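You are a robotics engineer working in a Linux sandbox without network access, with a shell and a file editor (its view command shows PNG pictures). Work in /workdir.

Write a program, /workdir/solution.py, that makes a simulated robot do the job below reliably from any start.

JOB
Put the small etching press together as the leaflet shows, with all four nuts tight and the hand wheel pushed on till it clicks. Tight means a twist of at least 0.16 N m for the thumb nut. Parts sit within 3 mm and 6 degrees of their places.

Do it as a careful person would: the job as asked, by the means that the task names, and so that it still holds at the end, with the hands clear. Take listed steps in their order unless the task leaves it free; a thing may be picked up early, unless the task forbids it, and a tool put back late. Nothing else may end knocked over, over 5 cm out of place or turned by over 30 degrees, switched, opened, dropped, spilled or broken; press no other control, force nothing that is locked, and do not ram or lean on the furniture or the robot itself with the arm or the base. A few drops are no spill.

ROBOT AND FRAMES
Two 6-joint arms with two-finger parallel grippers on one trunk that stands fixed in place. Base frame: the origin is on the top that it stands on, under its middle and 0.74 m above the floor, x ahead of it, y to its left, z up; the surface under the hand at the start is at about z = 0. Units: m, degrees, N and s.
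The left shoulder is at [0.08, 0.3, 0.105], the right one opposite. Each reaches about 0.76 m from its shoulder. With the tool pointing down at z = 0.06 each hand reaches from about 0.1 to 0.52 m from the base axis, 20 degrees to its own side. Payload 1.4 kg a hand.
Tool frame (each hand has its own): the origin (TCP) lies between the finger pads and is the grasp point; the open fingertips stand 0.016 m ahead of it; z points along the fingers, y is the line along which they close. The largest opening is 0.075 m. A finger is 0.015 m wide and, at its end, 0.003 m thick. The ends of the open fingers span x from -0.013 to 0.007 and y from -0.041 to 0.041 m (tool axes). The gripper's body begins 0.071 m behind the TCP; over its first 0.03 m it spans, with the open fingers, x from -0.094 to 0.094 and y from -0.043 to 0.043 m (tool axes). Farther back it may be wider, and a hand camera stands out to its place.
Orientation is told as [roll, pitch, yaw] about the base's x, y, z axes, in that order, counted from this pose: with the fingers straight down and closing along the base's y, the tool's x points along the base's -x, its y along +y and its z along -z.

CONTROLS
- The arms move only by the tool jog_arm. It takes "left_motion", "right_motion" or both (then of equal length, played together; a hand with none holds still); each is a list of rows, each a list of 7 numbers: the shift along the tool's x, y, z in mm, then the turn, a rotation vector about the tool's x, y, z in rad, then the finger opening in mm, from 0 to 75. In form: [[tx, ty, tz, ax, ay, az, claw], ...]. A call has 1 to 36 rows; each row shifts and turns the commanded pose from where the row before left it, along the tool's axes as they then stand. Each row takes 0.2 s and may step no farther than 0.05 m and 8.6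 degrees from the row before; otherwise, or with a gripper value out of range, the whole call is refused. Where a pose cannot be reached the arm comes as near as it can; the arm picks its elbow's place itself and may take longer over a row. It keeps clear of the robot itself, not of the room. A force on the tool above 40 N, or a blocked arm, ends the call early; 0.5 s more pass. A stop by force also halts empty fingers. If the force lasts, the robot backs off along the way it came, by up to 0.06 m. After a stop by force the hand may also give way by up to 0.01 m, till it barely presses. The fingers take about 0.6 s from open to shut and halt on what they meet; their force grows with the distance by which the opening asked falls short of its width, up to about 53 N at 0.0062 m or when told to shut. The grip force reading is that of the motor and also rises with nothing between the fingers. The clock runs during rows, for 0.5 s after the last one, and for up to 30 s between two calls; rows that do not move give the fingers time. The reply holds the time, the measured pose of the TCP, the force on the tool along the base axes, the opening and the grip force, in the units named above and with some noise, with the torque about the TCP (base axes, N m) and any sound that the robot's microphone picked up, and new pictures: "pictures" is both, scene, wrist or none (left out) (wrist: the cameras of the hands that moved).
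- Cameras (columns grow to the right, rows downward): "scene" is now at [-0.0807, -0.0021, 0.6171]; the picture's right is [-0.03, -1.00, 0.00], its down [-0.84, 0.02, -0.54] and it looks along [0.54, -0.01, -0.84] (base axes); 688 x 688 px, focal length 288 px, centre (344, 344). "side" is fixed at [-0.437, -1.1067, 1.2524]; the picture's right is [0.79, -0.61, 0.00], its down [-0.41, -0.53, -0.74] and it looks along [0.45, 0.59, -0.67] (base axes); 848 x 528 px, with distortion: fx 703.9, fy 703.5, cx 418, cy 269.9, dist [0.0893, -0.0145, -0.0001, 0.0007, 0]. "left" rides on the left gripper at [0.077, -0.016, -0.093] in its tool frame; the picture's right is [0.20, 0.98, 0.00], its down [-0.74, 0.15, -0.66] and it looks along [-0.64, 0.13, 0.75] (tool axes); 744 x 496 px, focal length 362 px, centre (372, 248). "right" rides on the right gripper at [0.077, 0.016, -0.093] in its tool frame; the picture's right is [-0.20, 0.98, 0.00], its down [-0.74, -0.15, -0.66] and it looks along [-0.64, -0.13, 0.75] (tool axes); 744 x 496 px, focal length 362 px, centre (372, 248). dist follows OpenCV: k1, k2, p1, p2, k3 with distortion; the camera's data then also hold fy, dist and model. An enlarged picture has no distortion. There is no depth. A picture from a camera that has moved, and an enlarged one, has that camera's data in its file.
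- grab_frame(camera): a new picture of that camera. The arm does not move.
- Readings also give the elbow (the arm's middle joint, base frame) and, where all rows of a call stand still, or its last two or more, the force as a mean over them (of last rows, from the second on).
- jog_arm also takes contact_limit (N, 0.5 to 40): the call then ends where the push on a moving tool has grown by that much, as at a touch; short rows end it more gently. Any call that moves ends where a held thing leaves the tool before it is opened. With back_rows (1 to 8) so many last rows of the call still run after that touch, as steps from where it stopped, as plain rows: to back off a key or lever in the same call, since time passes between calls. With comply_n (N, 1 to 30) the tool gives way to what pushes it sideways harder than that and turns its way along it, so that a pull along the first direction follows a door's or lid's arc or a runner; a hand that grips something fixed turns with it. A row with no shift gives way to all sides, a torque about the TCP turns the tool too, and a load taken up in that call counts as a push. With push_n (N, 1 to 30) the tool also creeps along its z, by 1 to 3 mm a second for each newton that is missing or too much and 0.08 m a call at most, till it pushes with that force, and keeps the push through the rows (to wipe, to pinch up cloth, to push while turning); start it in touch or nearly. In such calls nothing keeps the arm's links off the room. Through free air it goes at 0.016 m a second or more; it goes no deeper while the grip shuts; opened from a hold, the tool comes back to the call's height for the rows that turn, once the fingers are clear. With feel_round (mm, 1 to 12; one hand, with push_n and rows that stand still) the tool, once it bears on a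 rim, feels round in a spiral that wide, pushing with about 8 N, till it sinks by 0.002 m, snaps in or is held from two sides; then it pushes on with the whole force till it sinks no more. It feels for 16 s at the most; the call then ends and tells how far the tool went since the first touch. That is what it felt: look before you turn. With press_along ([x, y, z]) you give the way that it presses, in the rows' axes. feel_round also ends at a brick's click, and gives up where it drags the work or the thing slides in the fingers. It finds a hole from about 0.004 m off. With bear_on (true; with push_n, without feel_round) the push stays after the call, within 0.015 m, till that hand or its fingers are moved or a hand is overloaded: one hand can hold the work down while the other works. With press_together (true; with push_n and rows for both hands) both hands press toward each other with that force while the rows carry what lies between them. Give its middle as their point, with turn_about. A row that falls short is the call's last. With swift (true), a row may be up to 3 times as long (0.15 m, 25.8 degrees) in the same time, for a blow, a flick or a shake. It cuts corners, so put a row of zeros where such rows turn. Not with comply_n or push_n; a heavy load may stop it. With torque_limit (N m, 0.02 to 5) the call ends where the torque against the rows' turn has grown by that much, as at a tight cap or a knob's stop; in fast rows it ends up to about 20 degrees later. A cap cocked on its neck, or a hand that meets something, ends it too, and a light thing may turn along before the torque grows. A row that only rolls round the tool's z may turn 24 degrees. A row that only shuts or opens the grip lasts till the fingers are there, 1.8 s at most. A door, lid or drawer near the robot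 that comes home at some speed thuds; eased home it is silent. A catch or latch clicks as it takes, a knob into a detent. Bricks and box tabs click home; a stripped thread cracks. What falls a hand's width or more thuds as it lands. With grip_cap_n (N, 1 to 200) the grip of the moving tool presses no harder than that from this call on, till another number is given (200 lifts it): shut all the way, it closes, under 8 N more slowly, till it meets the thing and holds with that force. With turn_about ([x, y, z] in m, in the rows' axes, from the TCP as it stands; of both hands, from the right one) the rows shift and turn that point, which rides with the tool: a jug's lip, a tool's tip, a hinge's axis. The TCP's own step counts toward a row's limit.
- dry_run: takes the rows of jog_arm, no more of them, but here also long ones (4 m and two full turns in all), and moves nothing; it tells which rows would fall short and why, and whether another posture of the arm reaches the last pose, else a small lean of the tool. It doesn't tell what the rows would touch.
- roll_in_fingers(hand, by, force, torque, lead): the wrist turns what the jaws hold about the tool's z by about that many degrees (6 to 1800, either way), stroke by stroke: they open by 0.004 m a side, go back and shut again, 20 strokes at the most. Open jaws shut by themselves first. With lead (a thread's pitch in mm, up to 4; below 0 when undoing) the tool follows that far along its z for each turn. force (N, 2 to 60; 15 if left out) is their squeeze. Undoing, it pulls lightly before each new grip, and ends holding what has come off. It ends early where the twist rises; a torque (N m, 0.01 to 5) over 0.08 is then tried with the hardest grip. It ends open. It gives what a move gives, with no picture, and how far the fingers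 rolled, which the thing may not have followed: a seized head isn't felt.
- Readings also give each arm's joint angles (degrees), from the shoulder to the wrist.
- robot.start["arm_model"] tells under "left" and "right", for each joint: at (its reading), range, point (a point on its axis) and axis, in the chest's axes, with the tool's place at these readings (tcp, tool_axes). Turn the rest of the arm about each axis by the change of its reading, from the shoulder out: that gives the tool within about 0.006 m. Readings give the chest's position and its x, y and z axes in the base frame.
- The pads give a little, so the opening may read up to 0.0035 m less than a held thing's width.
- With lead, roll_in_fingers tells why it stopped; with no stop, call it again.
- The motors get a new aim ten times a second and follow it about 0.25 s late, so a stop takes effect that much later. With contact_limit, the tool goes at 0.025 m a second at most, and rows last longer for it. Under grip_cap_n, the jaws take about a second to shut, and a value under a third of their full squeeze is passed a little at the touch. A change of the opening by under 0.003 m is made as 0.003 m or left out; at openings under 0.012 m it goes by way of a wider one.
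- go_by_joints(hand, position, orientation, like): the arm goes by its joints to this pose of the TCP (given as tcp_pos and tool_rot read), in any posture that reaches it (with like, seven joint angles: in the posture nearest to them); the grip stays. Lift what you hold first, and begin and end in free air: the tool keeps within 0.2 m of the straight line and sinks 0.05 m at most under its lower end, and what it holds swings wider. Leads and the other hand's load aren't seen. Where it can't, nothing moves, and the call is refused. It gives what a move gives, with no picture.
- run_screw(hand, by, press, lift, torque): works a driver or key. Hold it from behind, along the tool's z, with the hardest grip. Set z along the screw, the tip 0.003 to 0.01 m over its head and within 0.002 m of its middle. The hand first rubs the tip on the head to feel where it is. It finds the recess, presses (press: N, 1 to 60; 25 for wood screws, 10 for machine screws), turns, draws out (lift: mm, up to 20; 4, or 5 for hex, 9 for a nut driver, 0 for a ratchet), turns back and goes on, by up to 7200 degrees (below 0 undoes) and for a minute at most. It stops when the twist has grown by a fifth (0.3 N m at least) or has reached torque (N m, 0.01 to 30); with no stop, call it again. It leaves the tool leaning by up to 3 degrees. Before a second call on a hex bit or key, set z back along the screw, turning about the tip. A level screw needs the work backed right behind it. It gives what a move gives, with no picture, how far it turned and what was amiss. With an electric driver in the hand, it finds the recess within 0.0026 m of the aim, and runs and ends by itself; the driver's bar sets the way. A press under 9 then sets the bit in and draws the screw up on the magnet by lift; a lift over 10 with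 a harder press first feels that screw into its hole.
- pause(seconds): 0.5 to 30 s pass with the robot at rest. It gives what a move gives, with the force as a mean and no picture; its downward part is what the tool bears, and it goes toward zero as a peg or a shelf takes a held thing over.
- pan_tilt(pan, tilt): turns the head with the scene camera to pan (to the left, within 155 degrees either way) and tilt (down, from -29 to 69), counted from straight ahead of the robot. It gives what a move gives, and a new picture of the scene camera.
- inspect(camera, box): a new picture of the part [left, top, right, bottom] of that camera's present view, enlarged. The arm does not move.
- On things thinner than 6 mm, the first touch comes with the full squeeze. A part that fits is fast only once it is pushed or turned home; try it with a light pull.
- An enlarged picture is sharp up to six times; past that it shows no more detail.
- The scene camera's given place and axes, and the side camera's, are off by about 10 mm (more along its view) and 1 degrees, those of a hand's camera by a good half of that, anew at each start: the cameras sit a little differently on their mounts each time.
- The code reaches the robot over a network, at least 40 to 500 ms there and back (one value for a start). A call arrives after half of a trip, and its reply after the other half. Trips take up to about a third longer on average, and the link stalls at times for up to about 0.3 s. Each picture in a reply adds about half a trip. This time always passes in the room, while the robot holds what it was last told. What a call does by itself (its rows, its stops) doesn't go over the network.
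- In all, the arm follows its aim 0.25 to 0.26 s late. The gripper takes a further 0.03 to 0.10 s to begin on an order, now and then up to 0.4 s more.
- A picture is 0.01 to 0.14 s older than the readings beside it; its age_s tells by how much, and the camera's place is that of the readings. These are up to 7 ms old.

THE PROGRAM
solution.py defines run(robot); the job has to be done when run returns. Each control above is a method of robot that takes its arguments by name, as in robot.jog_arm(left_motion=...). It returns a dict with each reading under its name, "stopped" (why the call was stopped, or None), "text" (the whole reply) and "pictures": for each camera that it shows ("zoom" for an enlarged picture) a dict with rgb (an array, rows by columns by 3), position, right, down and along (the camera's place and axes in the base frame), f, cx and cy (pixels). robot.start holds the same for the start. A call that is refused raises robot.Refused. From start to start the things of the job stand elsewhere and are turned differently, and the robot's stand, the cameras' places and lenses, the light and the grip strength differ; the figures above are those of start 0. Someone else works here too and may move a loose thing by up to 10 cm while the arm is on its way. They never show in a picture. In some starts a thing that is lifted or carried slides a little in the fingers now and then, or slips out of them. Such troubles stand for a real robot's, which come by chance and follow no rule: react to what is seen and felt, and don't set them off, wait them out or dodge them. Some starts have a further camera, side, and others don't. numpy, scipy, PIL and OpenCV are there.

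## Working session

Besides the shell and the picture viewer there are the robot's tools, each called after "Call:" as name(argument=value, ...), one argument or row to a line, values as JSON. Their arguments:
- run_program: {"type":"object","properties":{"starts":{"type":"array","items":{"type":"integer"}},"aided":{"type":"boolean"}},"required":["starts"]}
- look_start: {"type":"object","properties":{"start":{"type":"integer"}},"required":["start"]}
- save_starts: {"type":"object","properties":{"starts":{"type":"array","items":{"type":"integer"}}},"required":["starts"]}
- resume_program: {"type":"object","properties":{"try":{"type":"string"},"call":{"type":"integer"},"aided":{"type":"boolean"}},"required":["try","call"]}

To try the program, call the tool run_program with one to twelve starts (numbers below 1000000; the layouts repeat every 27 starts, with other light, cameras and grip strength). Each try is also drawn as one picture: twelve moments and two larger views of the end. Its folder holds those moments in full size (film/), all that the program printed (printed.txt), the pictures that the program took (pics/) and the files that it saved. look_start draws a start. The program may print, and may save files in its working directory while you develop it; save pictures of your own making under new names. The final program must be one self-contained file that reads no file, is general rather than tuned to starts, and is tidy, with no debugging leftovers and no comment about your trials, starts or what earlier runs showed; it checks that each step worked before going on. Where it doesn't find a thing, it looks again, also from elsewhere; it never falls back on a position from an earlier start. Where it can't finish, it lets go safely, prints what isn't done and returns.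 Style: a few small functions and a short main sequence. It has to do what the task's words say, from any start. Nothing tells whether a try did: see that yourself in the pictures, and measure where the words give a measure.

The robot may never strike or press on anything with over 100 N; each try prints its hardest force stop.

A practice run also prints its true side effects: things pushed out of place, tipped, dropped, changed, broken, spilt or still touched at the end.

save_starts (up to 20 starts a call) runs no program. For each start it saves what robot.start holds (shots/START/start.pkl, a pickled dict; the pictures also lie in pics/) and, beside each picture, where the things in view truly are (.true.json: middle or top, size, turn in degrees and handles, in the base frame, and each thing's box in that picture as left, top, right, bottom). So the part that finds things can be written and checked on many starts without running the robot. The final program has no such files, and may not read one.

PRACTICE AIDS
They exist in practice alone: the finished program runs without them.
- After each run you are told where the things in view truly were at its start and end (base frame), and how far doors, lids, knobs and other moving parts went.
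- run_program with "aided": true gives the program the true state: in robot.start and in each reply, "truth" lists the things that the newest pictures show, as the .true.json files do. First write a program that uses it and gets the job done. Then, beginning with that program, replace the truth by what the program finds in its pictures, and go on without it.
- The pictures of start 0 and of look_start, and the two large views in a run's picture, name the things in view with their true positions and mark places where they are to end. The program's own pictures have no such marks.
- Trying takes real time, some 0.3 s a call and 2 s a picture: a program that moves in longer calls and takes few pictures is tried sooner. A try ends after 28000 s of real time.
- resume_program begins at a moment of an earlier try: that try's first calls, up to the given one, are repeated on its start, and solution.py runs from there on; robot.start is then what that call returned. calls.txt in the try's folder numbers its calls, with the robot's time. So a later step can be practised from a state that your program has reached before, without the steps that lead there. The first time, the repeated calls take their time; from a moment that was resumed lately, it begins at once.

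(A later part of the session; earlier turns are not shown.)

```bash
cd /workdir/dev; cat p_1geo.py p_2vis.py
```

```text
"""Assemble the small etching press.

Every part has a solid model that is matched to the edges in the pictures. The hand cameras measure
the held part against the frame, and the arms are steered joint by joint through their friction.
"""
import contextlib
import copy
import functools
from typing import NamedTuple

import cv2
import numpy as np
from numpy.linalg import inv, norm
from scipy.optimize import least_squares
from scipy.spatial import ConvexHull
from scipy.spatial.transform import Rotation

MM = 1e-3
DEG = np.pi / 180


class Trouble(Exception):
    """A step did not work out."""


# ---------------------------------------------------------------- poses (4 x 4, metres)

def rot(vector):
    return Rotation.from_rotvec(vector).as_matrix()


def pose(turn=np.eye(3), place=(0, 0, 0)):
    out = np.eye(4)
    out[:3, :3], out[:3, 3] = turn, place
    return out


def shift(x=0, y=0, z=0):
    return pose(place=(x, y, z))


def spin(axis, degrees):
    return pose(Rotation.from_euler(axis, degrees, degrees=True).as_matrix())


def twist(step):
    return pose(rot(step[3:]), step[:3])


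def untwist(a):
    return np.r_[a[:3, 3], Rotation.from_matrix(a[:3, :3]).as_rotvec()]


def apply(a, points):
    return np.asarray(points) @ a[:3, :3].T + a[:3, 3]


def between(a, b, share):
    return a @ twist(share * untwist(inv(a) @ b))


def gap(a, b):
    """The shift and the turn that lead from a to b, along the outer axes."""
    return np.r_[b[:3, 3] - a[:3, 3], Rotation.from_matrix(b[:3, :3] @ a[:3, :3].T).as_rotvec()]


def yaw_of(a):
    return np.arctan2(a[1, 0], a[0, 0]) / DEG


def wrap(degrees):
    return (degrees + 180) % 360 - 180


def flat(x, y, z, yaw=0):
    return shift(x, y, z) @ spin('z', yaw)


def upright(a, z=0):
    return flat(*a[:2, 3], z, yaw_of(a))


def pinch(x, y, z, heading, lean=0):
    """A tool pose with the fingertips at this point; lean tips the fingers away from the camera."""
    return flat(x, y, z, heading) @ spin('y', 180 - lean) @ shift(z=-15.5 * MM)


# ---------------------------------------------------------------- solid models (given in mm)

def box(xs, ys, zs):
    return [(x, y, z) for x in xs for y in ys for z in zs]


def drum(rings, at=(0, 0, 0), axis=2, sides=32):
    t = np.arange(sides) * 2 * np.pi / sides
    points = [np.c_[r * np.cos(t), r * np.sin(t), np.full(sides, h)] for r, h in rings]
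    return np.roll(np.vstack(points), axis - 2, 1) + at


def hull_edges(corners, step):
    """Points along the edges of a convex piece: place, direction and both faces' normals."""
    hull, rows = ConvexHull(corners), []
    for i, (face, others) in enumerate(zip(hull.simplices, hull.neighbors)):
        for j, other in enumerate(others):
            n1, n2 = hull.equations[[i, other], :3]
            if other > i and n1 @ n2 < 0.9999:
                a, b = corners[np.delete(face, j)]
                count = max(1, round(norm(b - a) / step))
                rows += [np.r_[a + (b - a) * (k + .5) / count, (b - a) / norm(b - a), n1, n2] for k in range(count)]
    return np.array(rows)


def ring_edges(radius, x, y, z):
    t = np.arange(20) * np.pi / 10
    out, up = np.c_[np.cos(t), np.sin(t), 0 * t], np.tile([0., 0, 1], (len(t), 1))
    return np.c_[(out * radius + (x, y, z)) * MM, np.cross(up, out), up, up]


class Shape:
    """Convex pieces with their edges; plain pieces only hide things, rings are circles on top faces."""

    def __init__(self, pieces, plain=(), rings=(), step=2.0):
        corners = [np.array(piece, float) * MM for piece in (*pieces, *plain)]
        self.corners = np.vstack(corners)
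        self.planes = [np.unique(ConvexHull(c).equations.round(7), axis=0) for c in corners]
        edges = [self.exposed(hull_edges(c, step * MM), k) for k, c in enumerate(corners[:len(pieces)])]
        self.edges = np.vstack(edges + [ring_edges(*ring) for ring in rings])

    def exposed(self, edges, own):
        for a, b in ((6, 9), (9, 6)):
            for k, planes in enumerate(self.planes):
                beside = edges[:, :3] + .2 * MM * (edges[:, a:a + 3] - .5 * edges[:, b:b + 3])
                edges = edges[((beside @ planes[:, :3].T + planes[:, 3]).max(1) > 0) | (k == own)]
        return edges

    def plus(self, other, at, exact):
        """This shape with another on it, whose edges count only where its place is exact."""
        both = copy.copy(self)
        both.planes = self.planes + [planes @ inv(at) for planes in other.planes]
        if exact:
            ways = (other.edges[:, 3:].reshape(-1, 3) @ at[:3, :3].T).reshape(-1, 9)
            both.edges = np.vstack([self.edges, np.c_[apply(at, other.edges[:, :3]), ways]])
        return both

    def hides(self, eye, points):
        rays = points - eye
        end, hidden = 1 - .4 * MM / norm(rays, axis=1), np.zeros(len(points), bool)
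        for planes in self.planes:
            slope = rays @ planes[:, :3].T + 1e-13
            t = -(planes[:, :3] @ eye + planes[:, 3] + .03 * MM) / slope
            hidden |= np.where(slope < 0, t, 0).max(1, initial=0) < np.minimum(np.where(slope > 0, t, 9).min(1), end)
        return hidden

    def seen_from(self, eye):
        """The visible edge points, and how much each counts: outlines more than creases."""
        e = self.edges
        rays = (eye - e[:, :3]) / norm(eye - e[:, :3], axis=1)[:, None]
        a, b, bend = (e[:, 6:9] * rays).sum(1), (e[:, 9:] * rays).sum(1), (e[:, 6:9] * e[:, 9:]).sum(1)
        facing = np.minimum(a, b) > .15
        weight = np.where((a * b < 0) | facing & (bend > .9999), 1, .4 * (facing & (bend < .8)))
        keep = weight > 0
        keep[keep] = ~self.hides(eye, e[keep, :3])
        return e[keep], weight[keep]


def frame_shape():
    pieces = [box((-100, 100), (-55, 55), (0, 5.2))]
    for a in (1, -1):
        pieces += [box((a * 74.7, a * 84.6), (-33.5, 33.5), (5.2, 38)), box((-5.8, 5.8), (a * 35, a * 46.5), (5.2, 19.5))]
        for b in (1, -1):
            post = ((5.8, 5.2), (43.6, 5.2), (35.5, 77.5), (8.4, 77.5), (5.8, 74.9))
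            pieces += [[(a * x, b * y, z) for y in (35, 46.5) for x, z in post],
                       drum([(3.35, 77.5), (3.35, 98), (1.9, 100)], (a * 26, b * 40.8, 0), sides=16),
                       box((a * 74.7, a * 84.6), (b * 30.5, b * 33.5), (38, 42.7))]
    return Shape(pieces, step=2.5)


def roller_shape(front, collar=()):
    return Shape([drum([(12.5, -33.7), (14, -32.2), (14, 32.2), (12.5, 33.7)], axis=1),
                  drum([(5, -33.7), (5, -49.8), (4, -50.8)], axis=1, sides=16),
                  drum([(5, 33.7), (5, front - 1), (4, front)], axis=1, sides=16), *collar])


@functools.cache
def finger_shape(opening):
    tip, knee = box((-6.5, 5.5), (0, 2.76), (15.5,)), box((-27.4, 7.2), (0, 6.4), (-12.8,))
    root, block = box((-55.8, 7.2), (2.05, 19.3), (-44.1,)), box((-60, 7.3), (1.9, 22), (-44.1, -66))

    def both(*pieces):
        return [[(x, side * (y + opening / 2), z) for x, y, z in piece] for piece in pieces for side in (1, -1)]
    return Shape(both(tip + knee, knee + root), both(block) + [box((-94, -15), (-62, 62), (-62, -100))], step=1.5)


SHAPES = {
    'frame': frame_shape(),
    'lower roller': roller_shape(51),
    'top roller': roller_shape(71, [drum([(7.5, 50.7), (7.5, 53.5)], axis=1, sides=16)]),
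    'bed plate': Shape([box((-100, 100), (-28, 28), (0, 6))]),
    'felt': Shape([box((-55, 55), (-26, 26), (0, 4))]),
    'bearing bar': Shape([box((-37, 37), (-8, 8), (0, 9.8)), box((-4.9, 4.9), (-5.7, 5.7), (-9, 0))],
                         rings=[(3.7, x, 0, 9.8) for x in (26, -26)]),
    'thumb nut': Shape([drum([(11.3, 4.1), (11.3, 14)])], [drum([(7, 0), (7, 4.1)])], [(3.2, 0, 0, 14)]),
    'hand wheel': Shape([drum([(26, 17), (28, 19), (28, 26.2), (26, 28.2)]), drum([(10, 0), (10, 17)])],
                        rings=[(7.8, 0, 0, 29), (22, 0, 0, 28.2)]),
}


# ---------------------------------------------------------------- matching models to pictures

class View:
    """A picture, where its camera is taken to be, and the shapes that stand in the way."""

    def __init__(self, picture, place=None, blockers=()):
        self.rgb, self.f = picture['rgb'], picture['f']
        self.centre = np.array([picture['cx'], picture['cy']]) - .5
        self.size = np.array(self.rgb.shape[1::-1])
        self.pose = camera_pose(picture) if place is None else place
        self.blockers = list(blockers)
        self.smooth = cv2.GaussianBlur(self.rgb.astype(np.float32), (0, 0), .8)

    def move(self, place):
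        self.blockers = [(shape, place @ inv(self.pose) @ at) for shape, at in self.blockers]
        self.pose = place

    def pixels(self, points):
        local = (points - self.pose[:3, 3]) @ self.pose[:3, :3]
        return local[..., :2] / np.maximum(local[..., 2:], MM) * self.f + self.centre

    def outline(self, shape, at):
        """The visible edge points of a shape, their pixels, their normals in the picture, their weights."""
        eye = self.pose[:3, 3]
        edges, weight = shape.seen_from(apply(inv(at), eye))
        points = apply(at, edges[:, :3])
        pixels = self.pixels(points)
        keep = ((pixels > 4) & (pixels < self.size - 5)).all(1)
        for other, place in self.blockers:
            keep[keep] = ~other.hides(apply(inv(place), eye), apply(inv(place), points[keep]))
        along = self.pixels(points + .1 * MM * edges[:, 3:6] @ at[:3, :3].T) - pixels
        normals = along[:, ::-1] * (1, -1) / (norm(along, axis=1)[:, None] + 1e-12)
        return edges[keep, :3], pixels[keep], normals[keep], weight[keep]

    def nearest(self):
        """For each of twelve directions and each pixel, the nearest edge of that direction."""
        gx, gy = (cv2.Sobel(np.sqrt(self.smooth), -1, k, 1 - k) * 12.5 for k in (1, 0))
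        edge = cv2.Canny(gx.astype(np.int16), gy.astype(np.int16), 12, 24, L2gradient=True) > 0
        angle, maps = .5 * np.arctan2(2 * (gx * gy).sum(2), (gx * gx - gy * gy).sum(2)), []
        for way in np.arange(12) * np.pi / 12:
            on = edge & (np.abs(np.sin(angle - np.float32(way))) < .3)
            on[0, 0] = True
            label = cv2.distanceTransformWithLabels(np.uint8(~on), cv2.DIST_L2, 5, labelType=cv2.DIST_LABEL_PIXEL)[1]
            maps.append(np.argwhere(on)[:, ::-1].astype(np.int16)[label - 1])
        return np.array(maps)

    def probe(self, pixels, normals, reach):
        """How far along each normal the best edge lies, and how strong it is."""
        steps = np.arange(-reach - 1, reach + 1.1, .5)
        line = pixels[:, None] + steps[:, None] * normals[:, None]
        profile = sum(cv2.remap(self.smooth, np.float32(line + side * normals[:, None, ::-1] * (1, -1)), None,
                                cv2.INTER_LINEAR, borderMode=cv2.BORDER_REPLICATE) for side in (-1.5, 0, 1.5)) / 3
        slope = norm((profile[:, 2:] - profile[:, :-2]) / np.sqrt(4 * profile.mean(1, keepdims=True) + 20), axis=2)
        a, b, c, steps = slope[:, :-2], slope[:, 1:-1], slope[:, 2:], steps[2:-2]
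        merit = np.sqrt(b) * ((b >= a) & (b > c)) * np.exp(-(steps / reach) ** 2)
        best = np.arange(len(pixels)), merit.argmax(1)
        a, b, c = a[best], b[best], c[best]
        return steps[best[1]] + .25 * (a - c) / np.minimum(a - 2 * b + c, -1e-6), b * (merit[best] > 0)

    def slopes(self, at, points, normals, freedom):
        start = self.pixels(apply(at, points))
        moved = [self.pixels(apply(at @ twist(way * 1e-3), points)) for way in freedom]
        return ((np.array(moved) - start) * normals).sum(2).T * 1e3


def camera_pose(picture):
    axes = np.c_[picture['right'], picture['down'], picture['along']]
    return pose(Rotation.from_matrix(axes).as_matrix(), picture['position'])


def freedom(at, about, shifts, turns):
    """Twists of a thing at a pose that shift it (mm) along and turn it (degrees) about another pose's axes."""
    change, sizes = inv(at) @ about, np.r_[np.ones(3) * shifts * MM, np.ones(3) * turns * DEG]
    return np.array([untwist(change @ twist(way * 1e-3) @ inv(change)) * 1e3 for way in np.diag(sizes) if way.any()])


def search(view, shape, at, ways, tries):
    """Slide many guesses onto the nearest edges; gives the best as amounts of the ways."""
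    points, _, normals, weight = view.outline(shape, at)
    points, normals, weight = (a[::len(points) // 200 + 1] for a in (points, normals, weight))
    slopes, weight = view.slopes(at, points, normals, ways), weight * 12 / weight.sum()
    squares = (slopes[:, :, None] * slopes[:, None]).reshape(len(points), -1)
    direction = np.round(np.arctan2(normals[:, 1], normals[:, 0]) * 12 / np.pi).astype(int) % 12
    guesses = np.random.default_rng(0).normal(size=(tries, len(ways))) * np.linspace(0, 1.8, tries)[:, None]
    for scale in (12, 9, 7, 5, 4, 4, 3, 3, 2, 2, 1.5):
        steps = guesses @ ways
        pixels = view.pixels(apply(at, points @ rot(steps[:, 3:]).transpose(0, 2, 1) + steps[:, None, :3]))
        cell = np.clip(pixels.round(), 0, view.size - 1).astype(int)
        miss = view.nearest[direction, cell[..., 1], cell[..., 0]] - pixels
        close = 1 / (1 + (miss ** 2).sum(2) / scale ** 2)
        order = np.argsort(.02 * (guesses ** 2).sum(1) - close @ weight)
        trust = close ** 2 * weight * 4 / scale ** 2
        stiffness = (trust @ squares).reshape(len(guesses), len(ways), -1) + .3 * np.eye(len(ways))
        pull = (trust * (miss * normals).sum(2)) @ slopes - .1 * guesses
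        guesses = (guesses + np.linalg.solve(stiffness, pull[..., None])[..., 0])[order[:max(20, len(order) * 3 // 4)]]
    return guesses[0]


def match(view, shape, at, ways, tries=400):
    """The pose near a guess at which a shape fits the picture, and the share of its edges that are there."""
    if len(view.outline(shape, at)[0]) < 15:
        return at, 0.
    amounts = search(view, shape, at, ways, tries)
    at = at @ twist(amounts @ ways)
    for reach in (5, 4, 3, 2, 2):
        points, pixels, normals, weight = view.outline(shape, at)
        if len(points) < 15:
            return at, 0.
        offset, strength = view.probe(pixels, normals, reach)
        slopes, more = view.slopes(at, points, normals, ways), np.zeros(len(ways))
        for _ in range(4):
            rest = offset - slopes @ more
            trust = np.clip((strength - .15) / .6, 0, 1) / (1 + (rest / (.35 * reach)) ** 2) ** 2 / (.6 * reach) ** 2
            more = np.linalg.solve(slopes.T @ (slopes * trust[:, None]) + np.eye(len(ways)), slopes.T @ (trust * offset) - amounts)
        amounts, at = amounts + more, at @ twist(more @ ways)
    return at, np.average((np.abs(rest) < 1.2) & (strength > .25), weights=weight)
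```

```bash
cd /workdir/dev; cat p_3arm.py
```

```text
# ---------------------------------------------------------------- arms

HIGH = .14  # the tool clears the frame at this height
JOINTS = [0, 1, 3, 4, 5, 6]
FRICTION = np.array([.69, 1.32, 1.13, 1.18, 1.33, .9]) * DEG  # how far the command leads a moving joint
PLAY = np.array([.21, .06, .05, .06, .19, .09]) * DEG  # how far its reading leads it
RUN_UP = np.array([.9, .8, 1, -1, 1.7, 1.2]) * DEG  # a shorter move sticks and jumps


def ease(count):
    return .5 - .5 * np.cos(np.linspace(0, np.pi, count + 1)[1:])


class Arm:
    """One arm. Joint angles count as the motors do; poses are the true ones, as far as they are known."""

    def __init__(self, robot, side):
        self.robot, self.side = robot, side
        model, chest = robot.start['arm_model'][side], np.array(robot.start['chest position'])
        self.home = np.radians(model['at'])[JOINTS]
        self.low, self.high = (np.radians(model['range'])[JOINTS] + (2.5 * DEG, -2.5 * DEG)).T
        self.points, self.axes = np.array(model['point'])[JOINTS] + chest, np.array(model['axis'])[JOINTS]
        self.tool = pose(Rotation.from_matrix(np.transpose(model['tool_axes'])).as_matrix(), model['tcp'] + chest)
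        self.errors, self.sightings, self.frame = np.zeros(9), [], None
        self.command, self.bias, self.claw, self.adrift = self.home, np.zeros(6), 75, False
        self.read(robot.start)
        self.command = self.q
        self.mount = self.told_mount = inv(self.chain(self.q)[0]) @ camera_pose(robot.start['pictures'][side])

    def chain(self, q):
        """The tool's pose by the motors, and its Jacobian."""
        at, axes, points = np.eye(4), [], []
        for turn, axis, point in zip(rot(self.axes * (q - self.home)[:, None]), self.axes, self.points):
            axes.append(at[:3, :3] @ axis)
            points.append(apply(at, point))
            at = at @ pose(turn, point - turn @ point)
        at = at @ self.tool
        return at, np.vstack([np.cross(axes, at[:3, 3] - points).T, np.transpose(axes)])

    def solve(self, goal, q, low=-np.inf, high=np.inf):
        """Joint angles for a pose; at a joint's end the tool leans rather than miss the place."""
        weight = np.array([1, 1, 1, .03, .03, .03])
        for _ in range(40):
            at, jacobian = self.chain(q)
            miss, jacobian, free = weight * gap(at, goal), jacobian * weight[:, None], np.ones(6, bool)
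            for _ in range(2):
                used = jacobian * free
                step = np.linalg.solve(used.T @ used + 1e-7 * np.eye(6), used.T @ miss)
                free &= ~((q >= high) & (step > 0) | (q <= low) & (step < 0))
            q = np.clip(q + step * .3 / max(.3, np.abs(step).max()), low, high)
            if np.abs(step).max() < 1e-5:
                break
        return q

    def place(self, q, errors=None):
        errors = self.errors if errors is None else errors
        return shift(*errors[6:]) @ self.chain(q + errors[:6])[0]

    def joints(self, goal, near=None):
        offset = self.errors[:6]
        near = self.posture(goal) if near is None else near
        return self.solve(shift(*-self.errors[6:]) @ goal, near + offset, self.low + offset, self.high + offset) - offset

    def reaches(self, goal):
        return norm(gap(self.place(self.joints(goal)), goal) / (.002, .002, .002, .04, .04, .04)) < 1

    def posture(self, goal):
        """Rough joint angles for a pose, with the elbow up."""
        out = goal[:3, 3] - .1 * goal[:3, 2] - self.points[0]
        bearing, heading = np.arctan2(out[1], out[0]), np.arctan2(-goal[0, 1], goal[1, 1])
        roll = wrap((heading - bearing) / DEG) * DEG
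        return np.array([bearing * np.sign(self.axes[0, 2]), .2, 1.6, 1.2, np.pi / 2, -roll * np.sign(self.axes[0, 2])])

    @property
    def pose(self):
        return self.place(self.q)

    def read(self, reply):
        turn = Rotation.from_euler('xyz', reply[self.side + '_tool_rot'], degrees=True).as_matrix()
        at = pose(turn, reply[self.side + '_tcp_pos']) @ spin('y', 180)
        self.sense(at, np.radians(reply[self.side + '_joint angles'])[JOINTS])
        self.width, self.reply = reply[self.side + '_width'] / MM, reply

    def sense(self, told_pose, near):
        q = self.solve(told_pose, near)
        self.q = q - PLAY * np.clip((self.command - q - self.bias) / (FRICTION - PLAY), -1, 1)

    def learn(self, frame):
        """Fit the joints' offsets so that the frame, seen from many postures, stands upright and in one place."""
        in_tool = inv(self.pose) @ frame
        self.sightings = [s for s in self.sightings if np.abs(s[0] - self.q).max() > 4 * DEG][-11:] + [(self.q, in_tool)]

        def misses(errors):
            seen = np.array([gap(upright(frame), self.place(q, errors) @ at) for q, at in self.sightings])
            seen -= seen.mean(0) * (1, 1, 0, 0, 0, 1)
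            return np.r_[np.ravel(seen / (MM, MM, MM, .005, .005, .012)), errors / (.01, .01, .01, .04, .04, .05, .008, .008, .004)]
        self.errors = least_squares(misses, self.errors, loss='soft_l1', x_scale=.01, max_nfev=8).x
        return self.pose @ in_tool

    def rows(self, commands):
        """Rows for jog_arm that pass through these commanded joint angles, and the angles of each row."""
        steps = [self.command]
        for command in commands:
            change = gap(self.chain(steps[-1])[0], self.chain(command)[0])
            count = int(max(norm(change[:3]) / .04, norm(change[3:]) / .135)) + 1
            steps += list(np.linspace(steps[-1], command, count + 1)[1:])
        poses = [self.chain(q)[0] for q in steps]
        moves = [untwist(inv(a) @ b) / (MM, MM, MM, 1, 1, 1) for a, b in zip(poses, poses[1:])]
        return [[*move.tolist(), float(self.claw)] for move in moves], steps[1:]

    def send(self, commands, **options):
        rows, steps = self.rows(commands)
        for k in range(0, len(rows), 36):
            reply = self.robot.jog_arm(**{self.side + '_motion': rows[k:k + 36]}, **options)
            self.command = steps[k:k + 36][-1]
            self.read(reply)
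            if reply['stopped'] or 'out of reach' in reply['text']:
                self.lose_track()
                raise Trouble(f"the {self.side} arm was stopped ({reply['stopped'] or 'out of reach'})")

    def lose_track(self):
        self.command, self.bias, self.adrift = self.q, np.zeros(6), True

    def reset(self):
        """In free air: make sure of the command, which the robot changes by itself at a stop or a release."""
        if self.adrift:
            at = self.chain(self.command)[0] @ spin('y', 180)
            self.read(self.robot.go_by_joints(
                hand=self.side, position=at[:3, 3].tolist(), like=self.reply[self.side + '_joint angles'],
                orientation=Rotation.from_matrix(at[:3, :3]).as_euler('xyz', degrees=True).tolist()))
            self.adrift = False

    def follow(self, path):
        """Move through these joint angles, each joint led by its friction and its load."""
        start, commands = self.q, []
        lead, way, anchor = np.clip(self.command - start - self.bias, -.6 * FRICTION, .6 * FRICTION), np.zeros(6), start
        idle = np.abs(np.array(path) - start).max(0) < .2 * DEG
        for q in path:
            moves = (np.abs(q - anchor) > .03 * DEG) & ~idle
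            way, anchor = np.where(moves, np.sign(q - anchor), way), np.where(moves, q, anchor)
            lead = np.where(moves, way * FRICTION, lead)
            commands.append(np.clip(anchor + self.bias + lead, self.low - 2 * DEG, self.high + 2 * DEG))
        self.send(commands)
        went = np.abs(np.array(path) - path[-1]).max(0) > .7 * DEG
        self.bias = self.bias + .6 * went * (self.command - self.q - lead - self.bias)

    def line(self, goal, step=.01):
        start, path = self.pose, [self.q]
        change = gap(start, goal)
        for share in ease(int(max(norm(change[:3]) / step, norm(change[3:]) / step / 7)) + 3):
            path.append(self.joints(between(start, goal, share), path[-1]))
        self.follow(path[1:])

    def approach(self, goal, way=(0, 0, -1)):
        """Come to a pose with a run-up, so that every joint ends on the same side of its friction each time."""
        q = self.joints(goal, self.q)
        run = np.linalg.solve(self.chain(q)[1], np.r_[way, 0, 0, 0] * .006)
        run = np.where(np.abs(run) > .5 * DEG, np.sign(run) * np.maximum(np.abs(run), np.abs(RUN_UP)), RUN_UP)
        count = int(np.abs(q - run - self.q).max() / .03) + 3
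        self.follow([self.q + (q - run - self.q) * share for share in ease(count)] + list(np.linspace(q - run, q, 7)[1:]))

    def steer(self, look, within, tries=6, way=(0, 0, -1)):
        """Approach the goal that look() finds in a new picture, until the tool is that near it across the way."""
        goal = look()
        for _ in range(tries):
            self.approach(goal, way)
            goal = look()
            miss = gap(self.pose, goal)
            note('STEER', fmt(miss))
            if norm(np.r_[miss[:3] * (1 - .7 * np.abs(way)), miss[3:] * .03]) < within:
                break
        return goal

    def swing(self, goal):
        change = self.joints(goal) - self.q
        count = int(np.abs(change / (.07, .07, .07, .1, .1, .12)).max()) + 4
        self.follow([self.q + change * share for share in ease(count)])

    def travel(self, goal, height):
        """Go up to a height, over, and down to the goal."""
        def raised(at):
            return shift(z=max(0, height - at[2, 3])) @ at
        if self.pose[2, 3] < height - .01:
            self.line(raised(self.pose), .02)
        self.reset()
        self.swing(raised(goal))
        if goal[2, 3] < height - MM:
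            self.line(goal, .02)

    def drag(self, goals):
        """Take a load along: the command leads by more and more, until the joints keep up."""
        for goal in goals:
            q, lead = self.joints(goal, self.q), self.command - self.q
            self.send([np.clip(q + np.clip(lead, -.25, .25), self.low, self.high)])

    def park(self, outward=.36):
        sign = 1 if self.side == 'left' else -1
        self.travel(pinch(.56 - outward * .85, sign * outward, .135, sign * (outward - .3) * 250), HIGH)

    def relax(self):
        """Take the push out of the command."""
        self.bias = np.zeros(6)
        for _ in range(2):
            self.send(np.linspace(self.command, self.q, 3)[1:])

    def grip(self, opening, force=200):
        self.claw, self.adrift = opening, self.adrift or self.claw == 0
        with contextlib.suppress(Trouble):
            self.send([self.command], grip_cap_n=force)

    def view(self, blockers=()):
        picture = self.robot.grab_frame(camera=self.side)['pictures'][self.side]
        self.sense(camera_pose(picture) @ inv(self.told_mount), self.q)
        return View(picture, self.pose @ self.mount, [(finger_shape(round(self.width)), self.pose), *blockers])

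    def find_fingers(self):
        """Measure where the camera sits on the hand."""
        view = self.view()
        view.blockers = []
        seen, score = match(view, finger_shape(round(self.width, 1)), self.pose, freedom(self.pose, view.pose, 5, .5), 800)
        if score > .8:
            self.mount = inv(seen) @ view.pose
        return score > .8
```

```bash
cd /workdir/dev; cat p_5job.py p_6part.py; cat rig.py; cat ../solution.py
```

```text
# ---------------------------------------------------------------- the frame

class Job:
    """What is known of the table: the frame with what is mounted on it, and the loose things."""

    def __init__(self, robot):
        self.robot = robot
        self.left, self.right = self.arms = Arm(robot, 'left'), Arm(robot, 'right')
        self.frame, self.built, self.trays, self.loose, self.busy = None, SHAPES['frame'], [], {}, None

    def use(self, arm):
        """Get the other arm out of the way."""
        if self.busy not in (None, arm):
            self.busy.park()
        self.busy = arm
        return arm

    def see_frame(self, arm, view, spread=1.):
        """The frame's pose in a picture of this arm, which also teaches the arm its errors."""
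        guess = self.frame if arm.frame is None else arm.frame
        ways = np.vstack([freedom(guess, guess, (8, 8, 0), (0, 0, 3)), freedom(guess, view.pose, 3, 1.5)]) * spread
        seen, score = match(view, self.built, guess, ways, int(400 * spread ** 2) + 100)
        if score < .5:
            raise Trouble('the frame is not where it was')
        arm.frame = arm.learn(seen)
        view.move(arm.pose @ arm.mount)
        self.frame = upright(arm.frame)
        return arm.frame

    def frame_moved(self, to):
        self.frame = upright(to)
        for arm in self.arms:
            arm.frame, arm.sightings = None, []

    def room(self, points):
        """How far points on the table are from the trays, the head's pole and the loose things."""
        points = np.c_[points[:, :2], np.zeros(len(points))]
        boxes = [norm(np.maximum(np.abs(apply(inv(tray), points)[:, :2]) - (.128, .126), 0), axis=1) for tray in self.trays]
        discs = [norm(points[:, :2] - at[:2, 3], axis=1) - .028 for places in self.loose.values() for at in places]
        return np.min([*boxes, *discs, norm(points - (.03, 0, 0), axis=1) - .05], axis=0)


def frame_station(job):
    """The free spot nearest to the one where both arms reach down onto the frame, wheel side to the left."""
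    rim = np.array([(x, y, 0) for x in np.linspace(-.1, .1, 9) for y in (-.055, 0, .055)])
    spots = [shift(x, y) for x in np.arange(.195, .24, .01) for y in np.arange(-.1, .1, .005)]
    return max(spots, key=lambda at: 5 * min(job.room(apply(at, rim)).min(), .015) - norm(at[:2, 3] - (.2, -.03)))


def frame_route(job, station):
    """Poses of the frame on its way: to a spot with room, round, and on to the station."""
    spots = np.array([(x, y) for x in np.arange(.2, .3, .005) for y in np.arange(-.12, .15, .005)])
    spot = spots[np.argmax(5 * np.minimum(job.room(spots), .13) - norm(spots - station[:2, 3], axis=1))]
    yaw, route = yaw_of(job.frame), [job.frame]
    for stop in ([flat(*spot, 0, yaw), shift(*spot)] if abs(yaw) > 20 else []) + [station]:
        start = route[-1]
        change = gap(start, stop)
        count = int(max(norm(change[:3]) / .015, norm(change[3:]) / .13)) + 1
        route += [between(start, stop, (k + 1) / count) for k in range(count)]
    return route


def best_hold(job, route):
    """The arm and the grip on an end wall that take the frame farthest along its route."""
    def progress(hold):
        arm, grip = hold
        angles = [arm.joints(at @ grip) for at in route]
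        good = [arm.reaches(at @ grip) and (at @ grip)[0, 3] < .43 and abs(q[5]) < 1.85 for at, q in zip(route, angles)]
        count = (good + [False]).index(False)
        return count, -max(norm((at @ grip)[:2, 3] - arm.points[0, :2]) for at in route[:count + 1])
    holds = [(arm, pinch(x, 0, .017, heading)) for arm in job.arms for x in (.0796, -.0796) for heading in (90, -90)]
    best = max(holds, key=progress)
    return *best, route[:progress(best)[0]]


def drag_frame(job, route):
    arm, grip, route = best_hold(job, route)
    if len(route) < 2:
        raise Trouble('no arm reaches the frame')
    job.use(arm).grip(45)
    arm.travel(shift(z=.105) @ job.frame @ grip, HIGH)
    frame = job.see_frame(arm, arm.view(), 2)
    arm.line(shift(z=.04) @ frame @ grip)
    frame = job.see_frame(arm, arm.view())
    arm.line(frame @ grip)
    arm.grip(0)
    held = inv(frame) @ arm.pose
    try:
        if not 7 < arm.width < 13:
            raise Trouble("the frame's end wall is not in the fingers")
        arm.drag([shift(z=MM) @ at @ held for at in route[1:] + route[-1:]])
    finally:
        arm.relax()
        arm.grip(40)
        job.frame_moved(arm.pose @ inv(held))
        arm.line(shift(z=.105) @ job.frame @ grip, .02)
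    job.see_frame(arm, arm.view(), 2)


def place_frame(job):
    station = frame_station(job)
    for _ in range(6):
        miss = gap(job.frame, station)
        if norm(miss[:2]) < .015 and abs(miss[5]) < 7 * DEG:
            return
        drag_frame(job, frame_route(job, station))
    raise Trouble('the frame could not be brought within reach')


# ---------------------------------------------------------------- parts that are laid in

class Part(NamedTuple):
    name: str
    side: str
    seat: np.ndarray  # in the frame
    grip: np.ndarray  # in the part
    width: float
    force: float
    heights: tuple  # over the seat: where it clears the frame, then where it is aimed

    @property
    def shape(self):
        return SHAPES[self.name]


PARTS = [
    Part('lower roller', 'left', shift(z=.0245), pinch(0, .015, -.004, -90, 8), 28, 200, (.1, .068)),
    Part('bed plate', 'left', shift(z=.0385), pinch(.054, 0, .0005, 0, 8), 56, 200, (.075, .007)),
    Part('felt', 'right', shift(z=.0445), pinch(.047, 0, -.001, 0), 52, 12, (.068, .005)),
    Part('top roller', 'left', shift(z=.0625), pinch(0, .015, -.004, -90, 8), 28, 200, (.062, .03)),
    *[Part('bearing bar', 'right', shift(0, y, .0775), pinch(0, 0, .002, 0, 8), 16, 200, (.04, .026)) for y in (.0408, -.0408)],
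]


def see_lying(arm, shape, at, spread):
    view = arm.view()
    ways = np.vstack([freedom(at, at, (6, 6, 2), (0, 0, 4)), freedom(at, view.pose, 2, .7)]) * spread
    seen, score = match(view, shape, at, ways, int(300 * spread ** 2) + 100)
    if score < .45:
        raise Trouble('it is not where it was')
    return seen


def see_held(arm, view, shape):
    at = arm.pose @ arm.held
    seen, score = match(view, shape, at, freedom(at, arm.pose, (2, .4, 2), (.7, 4, .7)), 200)
    if score < .3:
        raise Trouble('it is not seen in the fingers')
    arm.held = inv(arm.pose) @ seen
    view.blockers.append((shape, seen))


def take(job, arm, part, at):
    """Pick a part up; leaves its pose in the tool with the arm."""
    def look():
        nonlocal at
        at = see_lying(arm, part.shape, at, 1)
        return shift(z=.018) @ at @ part.grip
    job.use(arm).grip(min(part.width + 18, 75))
    arm.travel(shift(z=.06) @ at @ part.grip, HIGH)
    at = see_lying(arm, part.shape, at, 2)
    arm.line(shift(z=.025) @ at @ part.grip)
    arm.steer(look, 1.5 * MM, 3)
    arm.line(shift(z=(at @ part.grip - arm.pose)[2, 3]) @ arm.pose, .003)
    arm.held = shift(*(inv(at @ part.grip) @ arm.pose)[:3, 3] * (-1, 0, -1)) @ inv(part.grip)
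    arm.grip(0, part.force)
    if abs(arm.width - part.width) > 4:
        raise Trouble('it is not in the fingers')
    arm.line(shift(z=.03) @ arm.pose)
    see_held(arm, arm.view(), part.shape)
    note('HELD', fmt(gap(inv(part.grip), arm.held)))


def lay_in(job, arm, part):
    def over(height):
        return (job.frame if arm.frame is None else arm.frame) @ shift(z=height) @ part.seat @ inv(arm.held)

    def look(height):
        view = arm.view()
        see_held(arm, view, part.shape)
        job.see_frame(arm, view)
        return over(height)
    high, low = part.heights
    arm.travel(over(high), over(high)[2, 3])
    arm.steer(lambda: look(high), 3 * MM, 2)
    arm.line(over(low + .008))
    arm.steer(lambda: look(low), .8 * MM)
    note('HELD', fmt(gap(inv(part.grip), arm.held)))
    arm.line(shift(z=(over(-MM) - arm.pose)[2, 3]) @ arm.pose, .002)
    note('LOW', fmt(gap(over(0), arm.pose)))
    look(0)
    note('LOW', fmt(gap(over(0), arm.pose)))
    arm.grip(part.width + 9)
    arm.line(shift(z=high) @ arm.pose)


def check_seat(job, arm, part):
    """How far the part lies from its seat."""
    view = arm.view()
    frame = job.see_frame(arm, view)
    view.blockers.append((job.built, frame))
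    seat = frame @ part.seat
    seen, score = match(view, part.shape, seat, freedom(seat, seat, (3, 2, 1.5), (1, 1, 2)))
    return inv(frame) @ seen, score


def mount(job, part):
    arm = getattr(job, part.side)
    take(job, arm, part, job.loose[part.name].pop(0))
    lay_in(job, arm, part)
    at, score = check_seat(job, arm, part)
    note('SEAT', part.name, fmt(gap(part.seat, at)), score)
    job.built = job.built.plus(part.shape, at, False)


def calibrate(job, arm):
    """Look at the frame from a few postures."""
    job.use(arm).grip(75)
    sign = 1 if arm.side == 'left' else -1
    for heading, lean in ((-80 * sign, 15), (0, 8)):
        arm.travel(job.frame @ flat(0, 0, 0, heading) @ pinch(.025, 0, .13, 0, lean), HIGH)
        job.see_frame(arm, arm.view(), 2)
        note('CAL', np.degrees(arm.errors[:6]).round(1), arm.errors[6:] * 1e3)


"""dev wrapper: logging, overlays of matches, state snapshots"""
import sys, os, pickle, time, glob, importlib.util, shutil
import numpy as np, cv2
from kin import Log, load_log, rundir
if os.getcwd().startswith('/workdir/runs/'):
    shutil.copy('/workdir/dev/press.py','press.py'); sys.path.insert(0,os.getcwd())
import press as P
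from press import *
NAME={id(v):k for k,v in SHAPES.items()}
def draw(view,items,scale=2,crop=None):
    im=cv2.resize((255*(view.rgb/255.)**.6).astype(np.uint8),None,fx=scale,fy=scale,interpolation=cv2.INTER_CUBIC); U=[]
    for sh,M in items:
        E,u,n,w=view.outline(sh,M); U.append(u)
        for p,r in zip(u,w): cv2.circle(im,tuple(int(v) for v in ((p+.5)*scale-.5)*16),14,(255,0,0) if r>.5 else (0,255,0),-1,cv2.LINE_AA,4)
    if crop is not None and sum(map(len,U)):
        U=np.vstack(U)*scale; a=np.maximum(U.min(0)-crop,0).astype(int); b=(U.max(0)+crop).astype(int); im=im[a[1]:b[1],a[0]:b[0]]
    return im
SEEN={}
def sname(sh):
    if id(sh) in NAME: return NAME[id(sh)]
    if id(sh) not in SEEN:
        SEEN[id(sh)]=(f'shape{len(SEEN)}',sh); os.makedirs('shapes',exist_ok=True)
        pickle.dump(sh,open(f'shapes/{SEEN[id(sh)][0]}.pkl','wb'))
    return SEEN[id(sh)][0]
def sget(n,run): return SHAPES[n] if n in SHAPES else pickle.load(open(f'{rundir(run)}/shapes/{n}.pkl','rb'))
def hook(robot,verbose=True):
    robot=Log(robot); raw=P.match; f=open('matches.pkl','wb'); init=P.View.__init__
    def vinit(self,picture,*a,**k): init(self,picture,*a,**k); self.n=robot.n
    def match(view,shape,at,ways,tries=400):
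        out=raw(view,shape,at,ways,tries)
        pickle.dump(dict(n=view.n,f=view.f,centre=view.centre,pose=view.pose,bl=[(sname(s),p) for s,p in view.blockers],shape=sname(shape),at=at,ways=ways,tries=tries,out=out),f); f.flush()
        if verbose: note(f'match {sname(shape)} {out[1]:.2f} moved {fmt(gap(at,out[0]))}')
        return out
    follow=P.Arm.follow
    def fol(self,path):
        try: follow(self,path)
        finally: note('   follow miss',fmt(gap(self.place(path[-1]),self.pose)),'dq',np.degrees(self.q-path[-1]).round(2),'bias',np.degrees(self.bias).round(1))
    P.Arm.follow=fol
    P.match=match; P.View.__init__=vinit; P.robot_log=robot; P.note=note; P.fmt=fmt; P.tr=tr
    return robot
def note(*a):
    with open('notes.txt','a') as f: print(P.robot_log.n,*a,file=f)
def truth_survey(job,noise=.008):
    """stand-in for the scene survey"""
    th={}; rng=np.random.default_rng(1)
    for t in job.robot.start['truth']: th[t['name'],tuple(t['centre'])]=t
    job.trays=[]; job.loose={}
    for t in th.values():
        x,y,z=t['centre']; x,y=np.array([x,y])+rng.normal(size=2)*noise; n=t['name'].replace(' pad',''); yaw=t.get('yaw',0)
        if n=='press frame': job.frame=flat(x,y,0,yaw+180)
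        elif 'tray' in n: job.trays.append(flat(x,y,0,yaw))
        elif n in SHAPES:
            z={'lower roller':z,'top roller':z,'bed plate':z-.003,'felt':z-.002,'bearing bar':z,'thumb nut':z-.007,'hand wheel':z-.0145}[n]
            job.loose.setdefault(n,[]).append(flat(x+.01*(n=='top roller'),y,z,yaw+180))
def matches(run):
    out=[]
    with open(rundir(run)+'/matches.pkl','rb') as f:
        while True:
            try: out.append(pickle.load(f))
            except EOFError: return out
def review(run,m):
    files=sorted(glob.glob(f"{rundir(run)}/im/{m['n']:04d}_*.jpg"))
    return View(dict(rgb=cv2.imread(files[0])[...,::-1].copy(),f=m['f'],cx=m['centre'][0]+.5,cy=m['centre'][1]+.5),m['pose'],[(sget(n,run),p) for n,p in m['bl']])
class Pick(pickle.Pickler):
    def persistent_id(s,o): return 'robot' if isinstance(o,Log) else 'S'+NAME[id(o)] if id(o) in NAME else None
def save(job,tag):
    with open(f'state_{tag}.pkl','wb') as f: Pick(f).dump(job)
    print(f'== {tag}: call {job.robot.n} clock {max(a.reply["clock"] for a in job.arms)}')
def load(robot,run,tag):
    class Un(pickle.Unpickler):
        def persistent_load(s,k): return robot if k=='robot' else SHAPES[k[1:]]
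    return Un(open(f'{rundir(run)}/state_{tag}.pkl','rb')).load()
def fmt(d): return f'[{d[0]*1e3:.1f} {d[1]*1e3:.1f} {d[2]*1e3:.1f} | {d[3]/DEG:.1f} {d[4]/DEG:.1f} {d[5]/DEG:.1f}]'
def tr(robot,name): return [(t['centre'],t['yaw'],t['tilt']) for t in robot.truth if name in t['name']]
import sys; sys.path.insert(0,'/workdir/dev')
from rig import *
def run(robot):
    robot=hook(robot); job=load(robot,10,'frame')
    for k,part in enumerate(PARTS):
        mount(job,part); print(tr(robot,part.name),tr(robot,'press frame')); save(job,f'p{k}')
```

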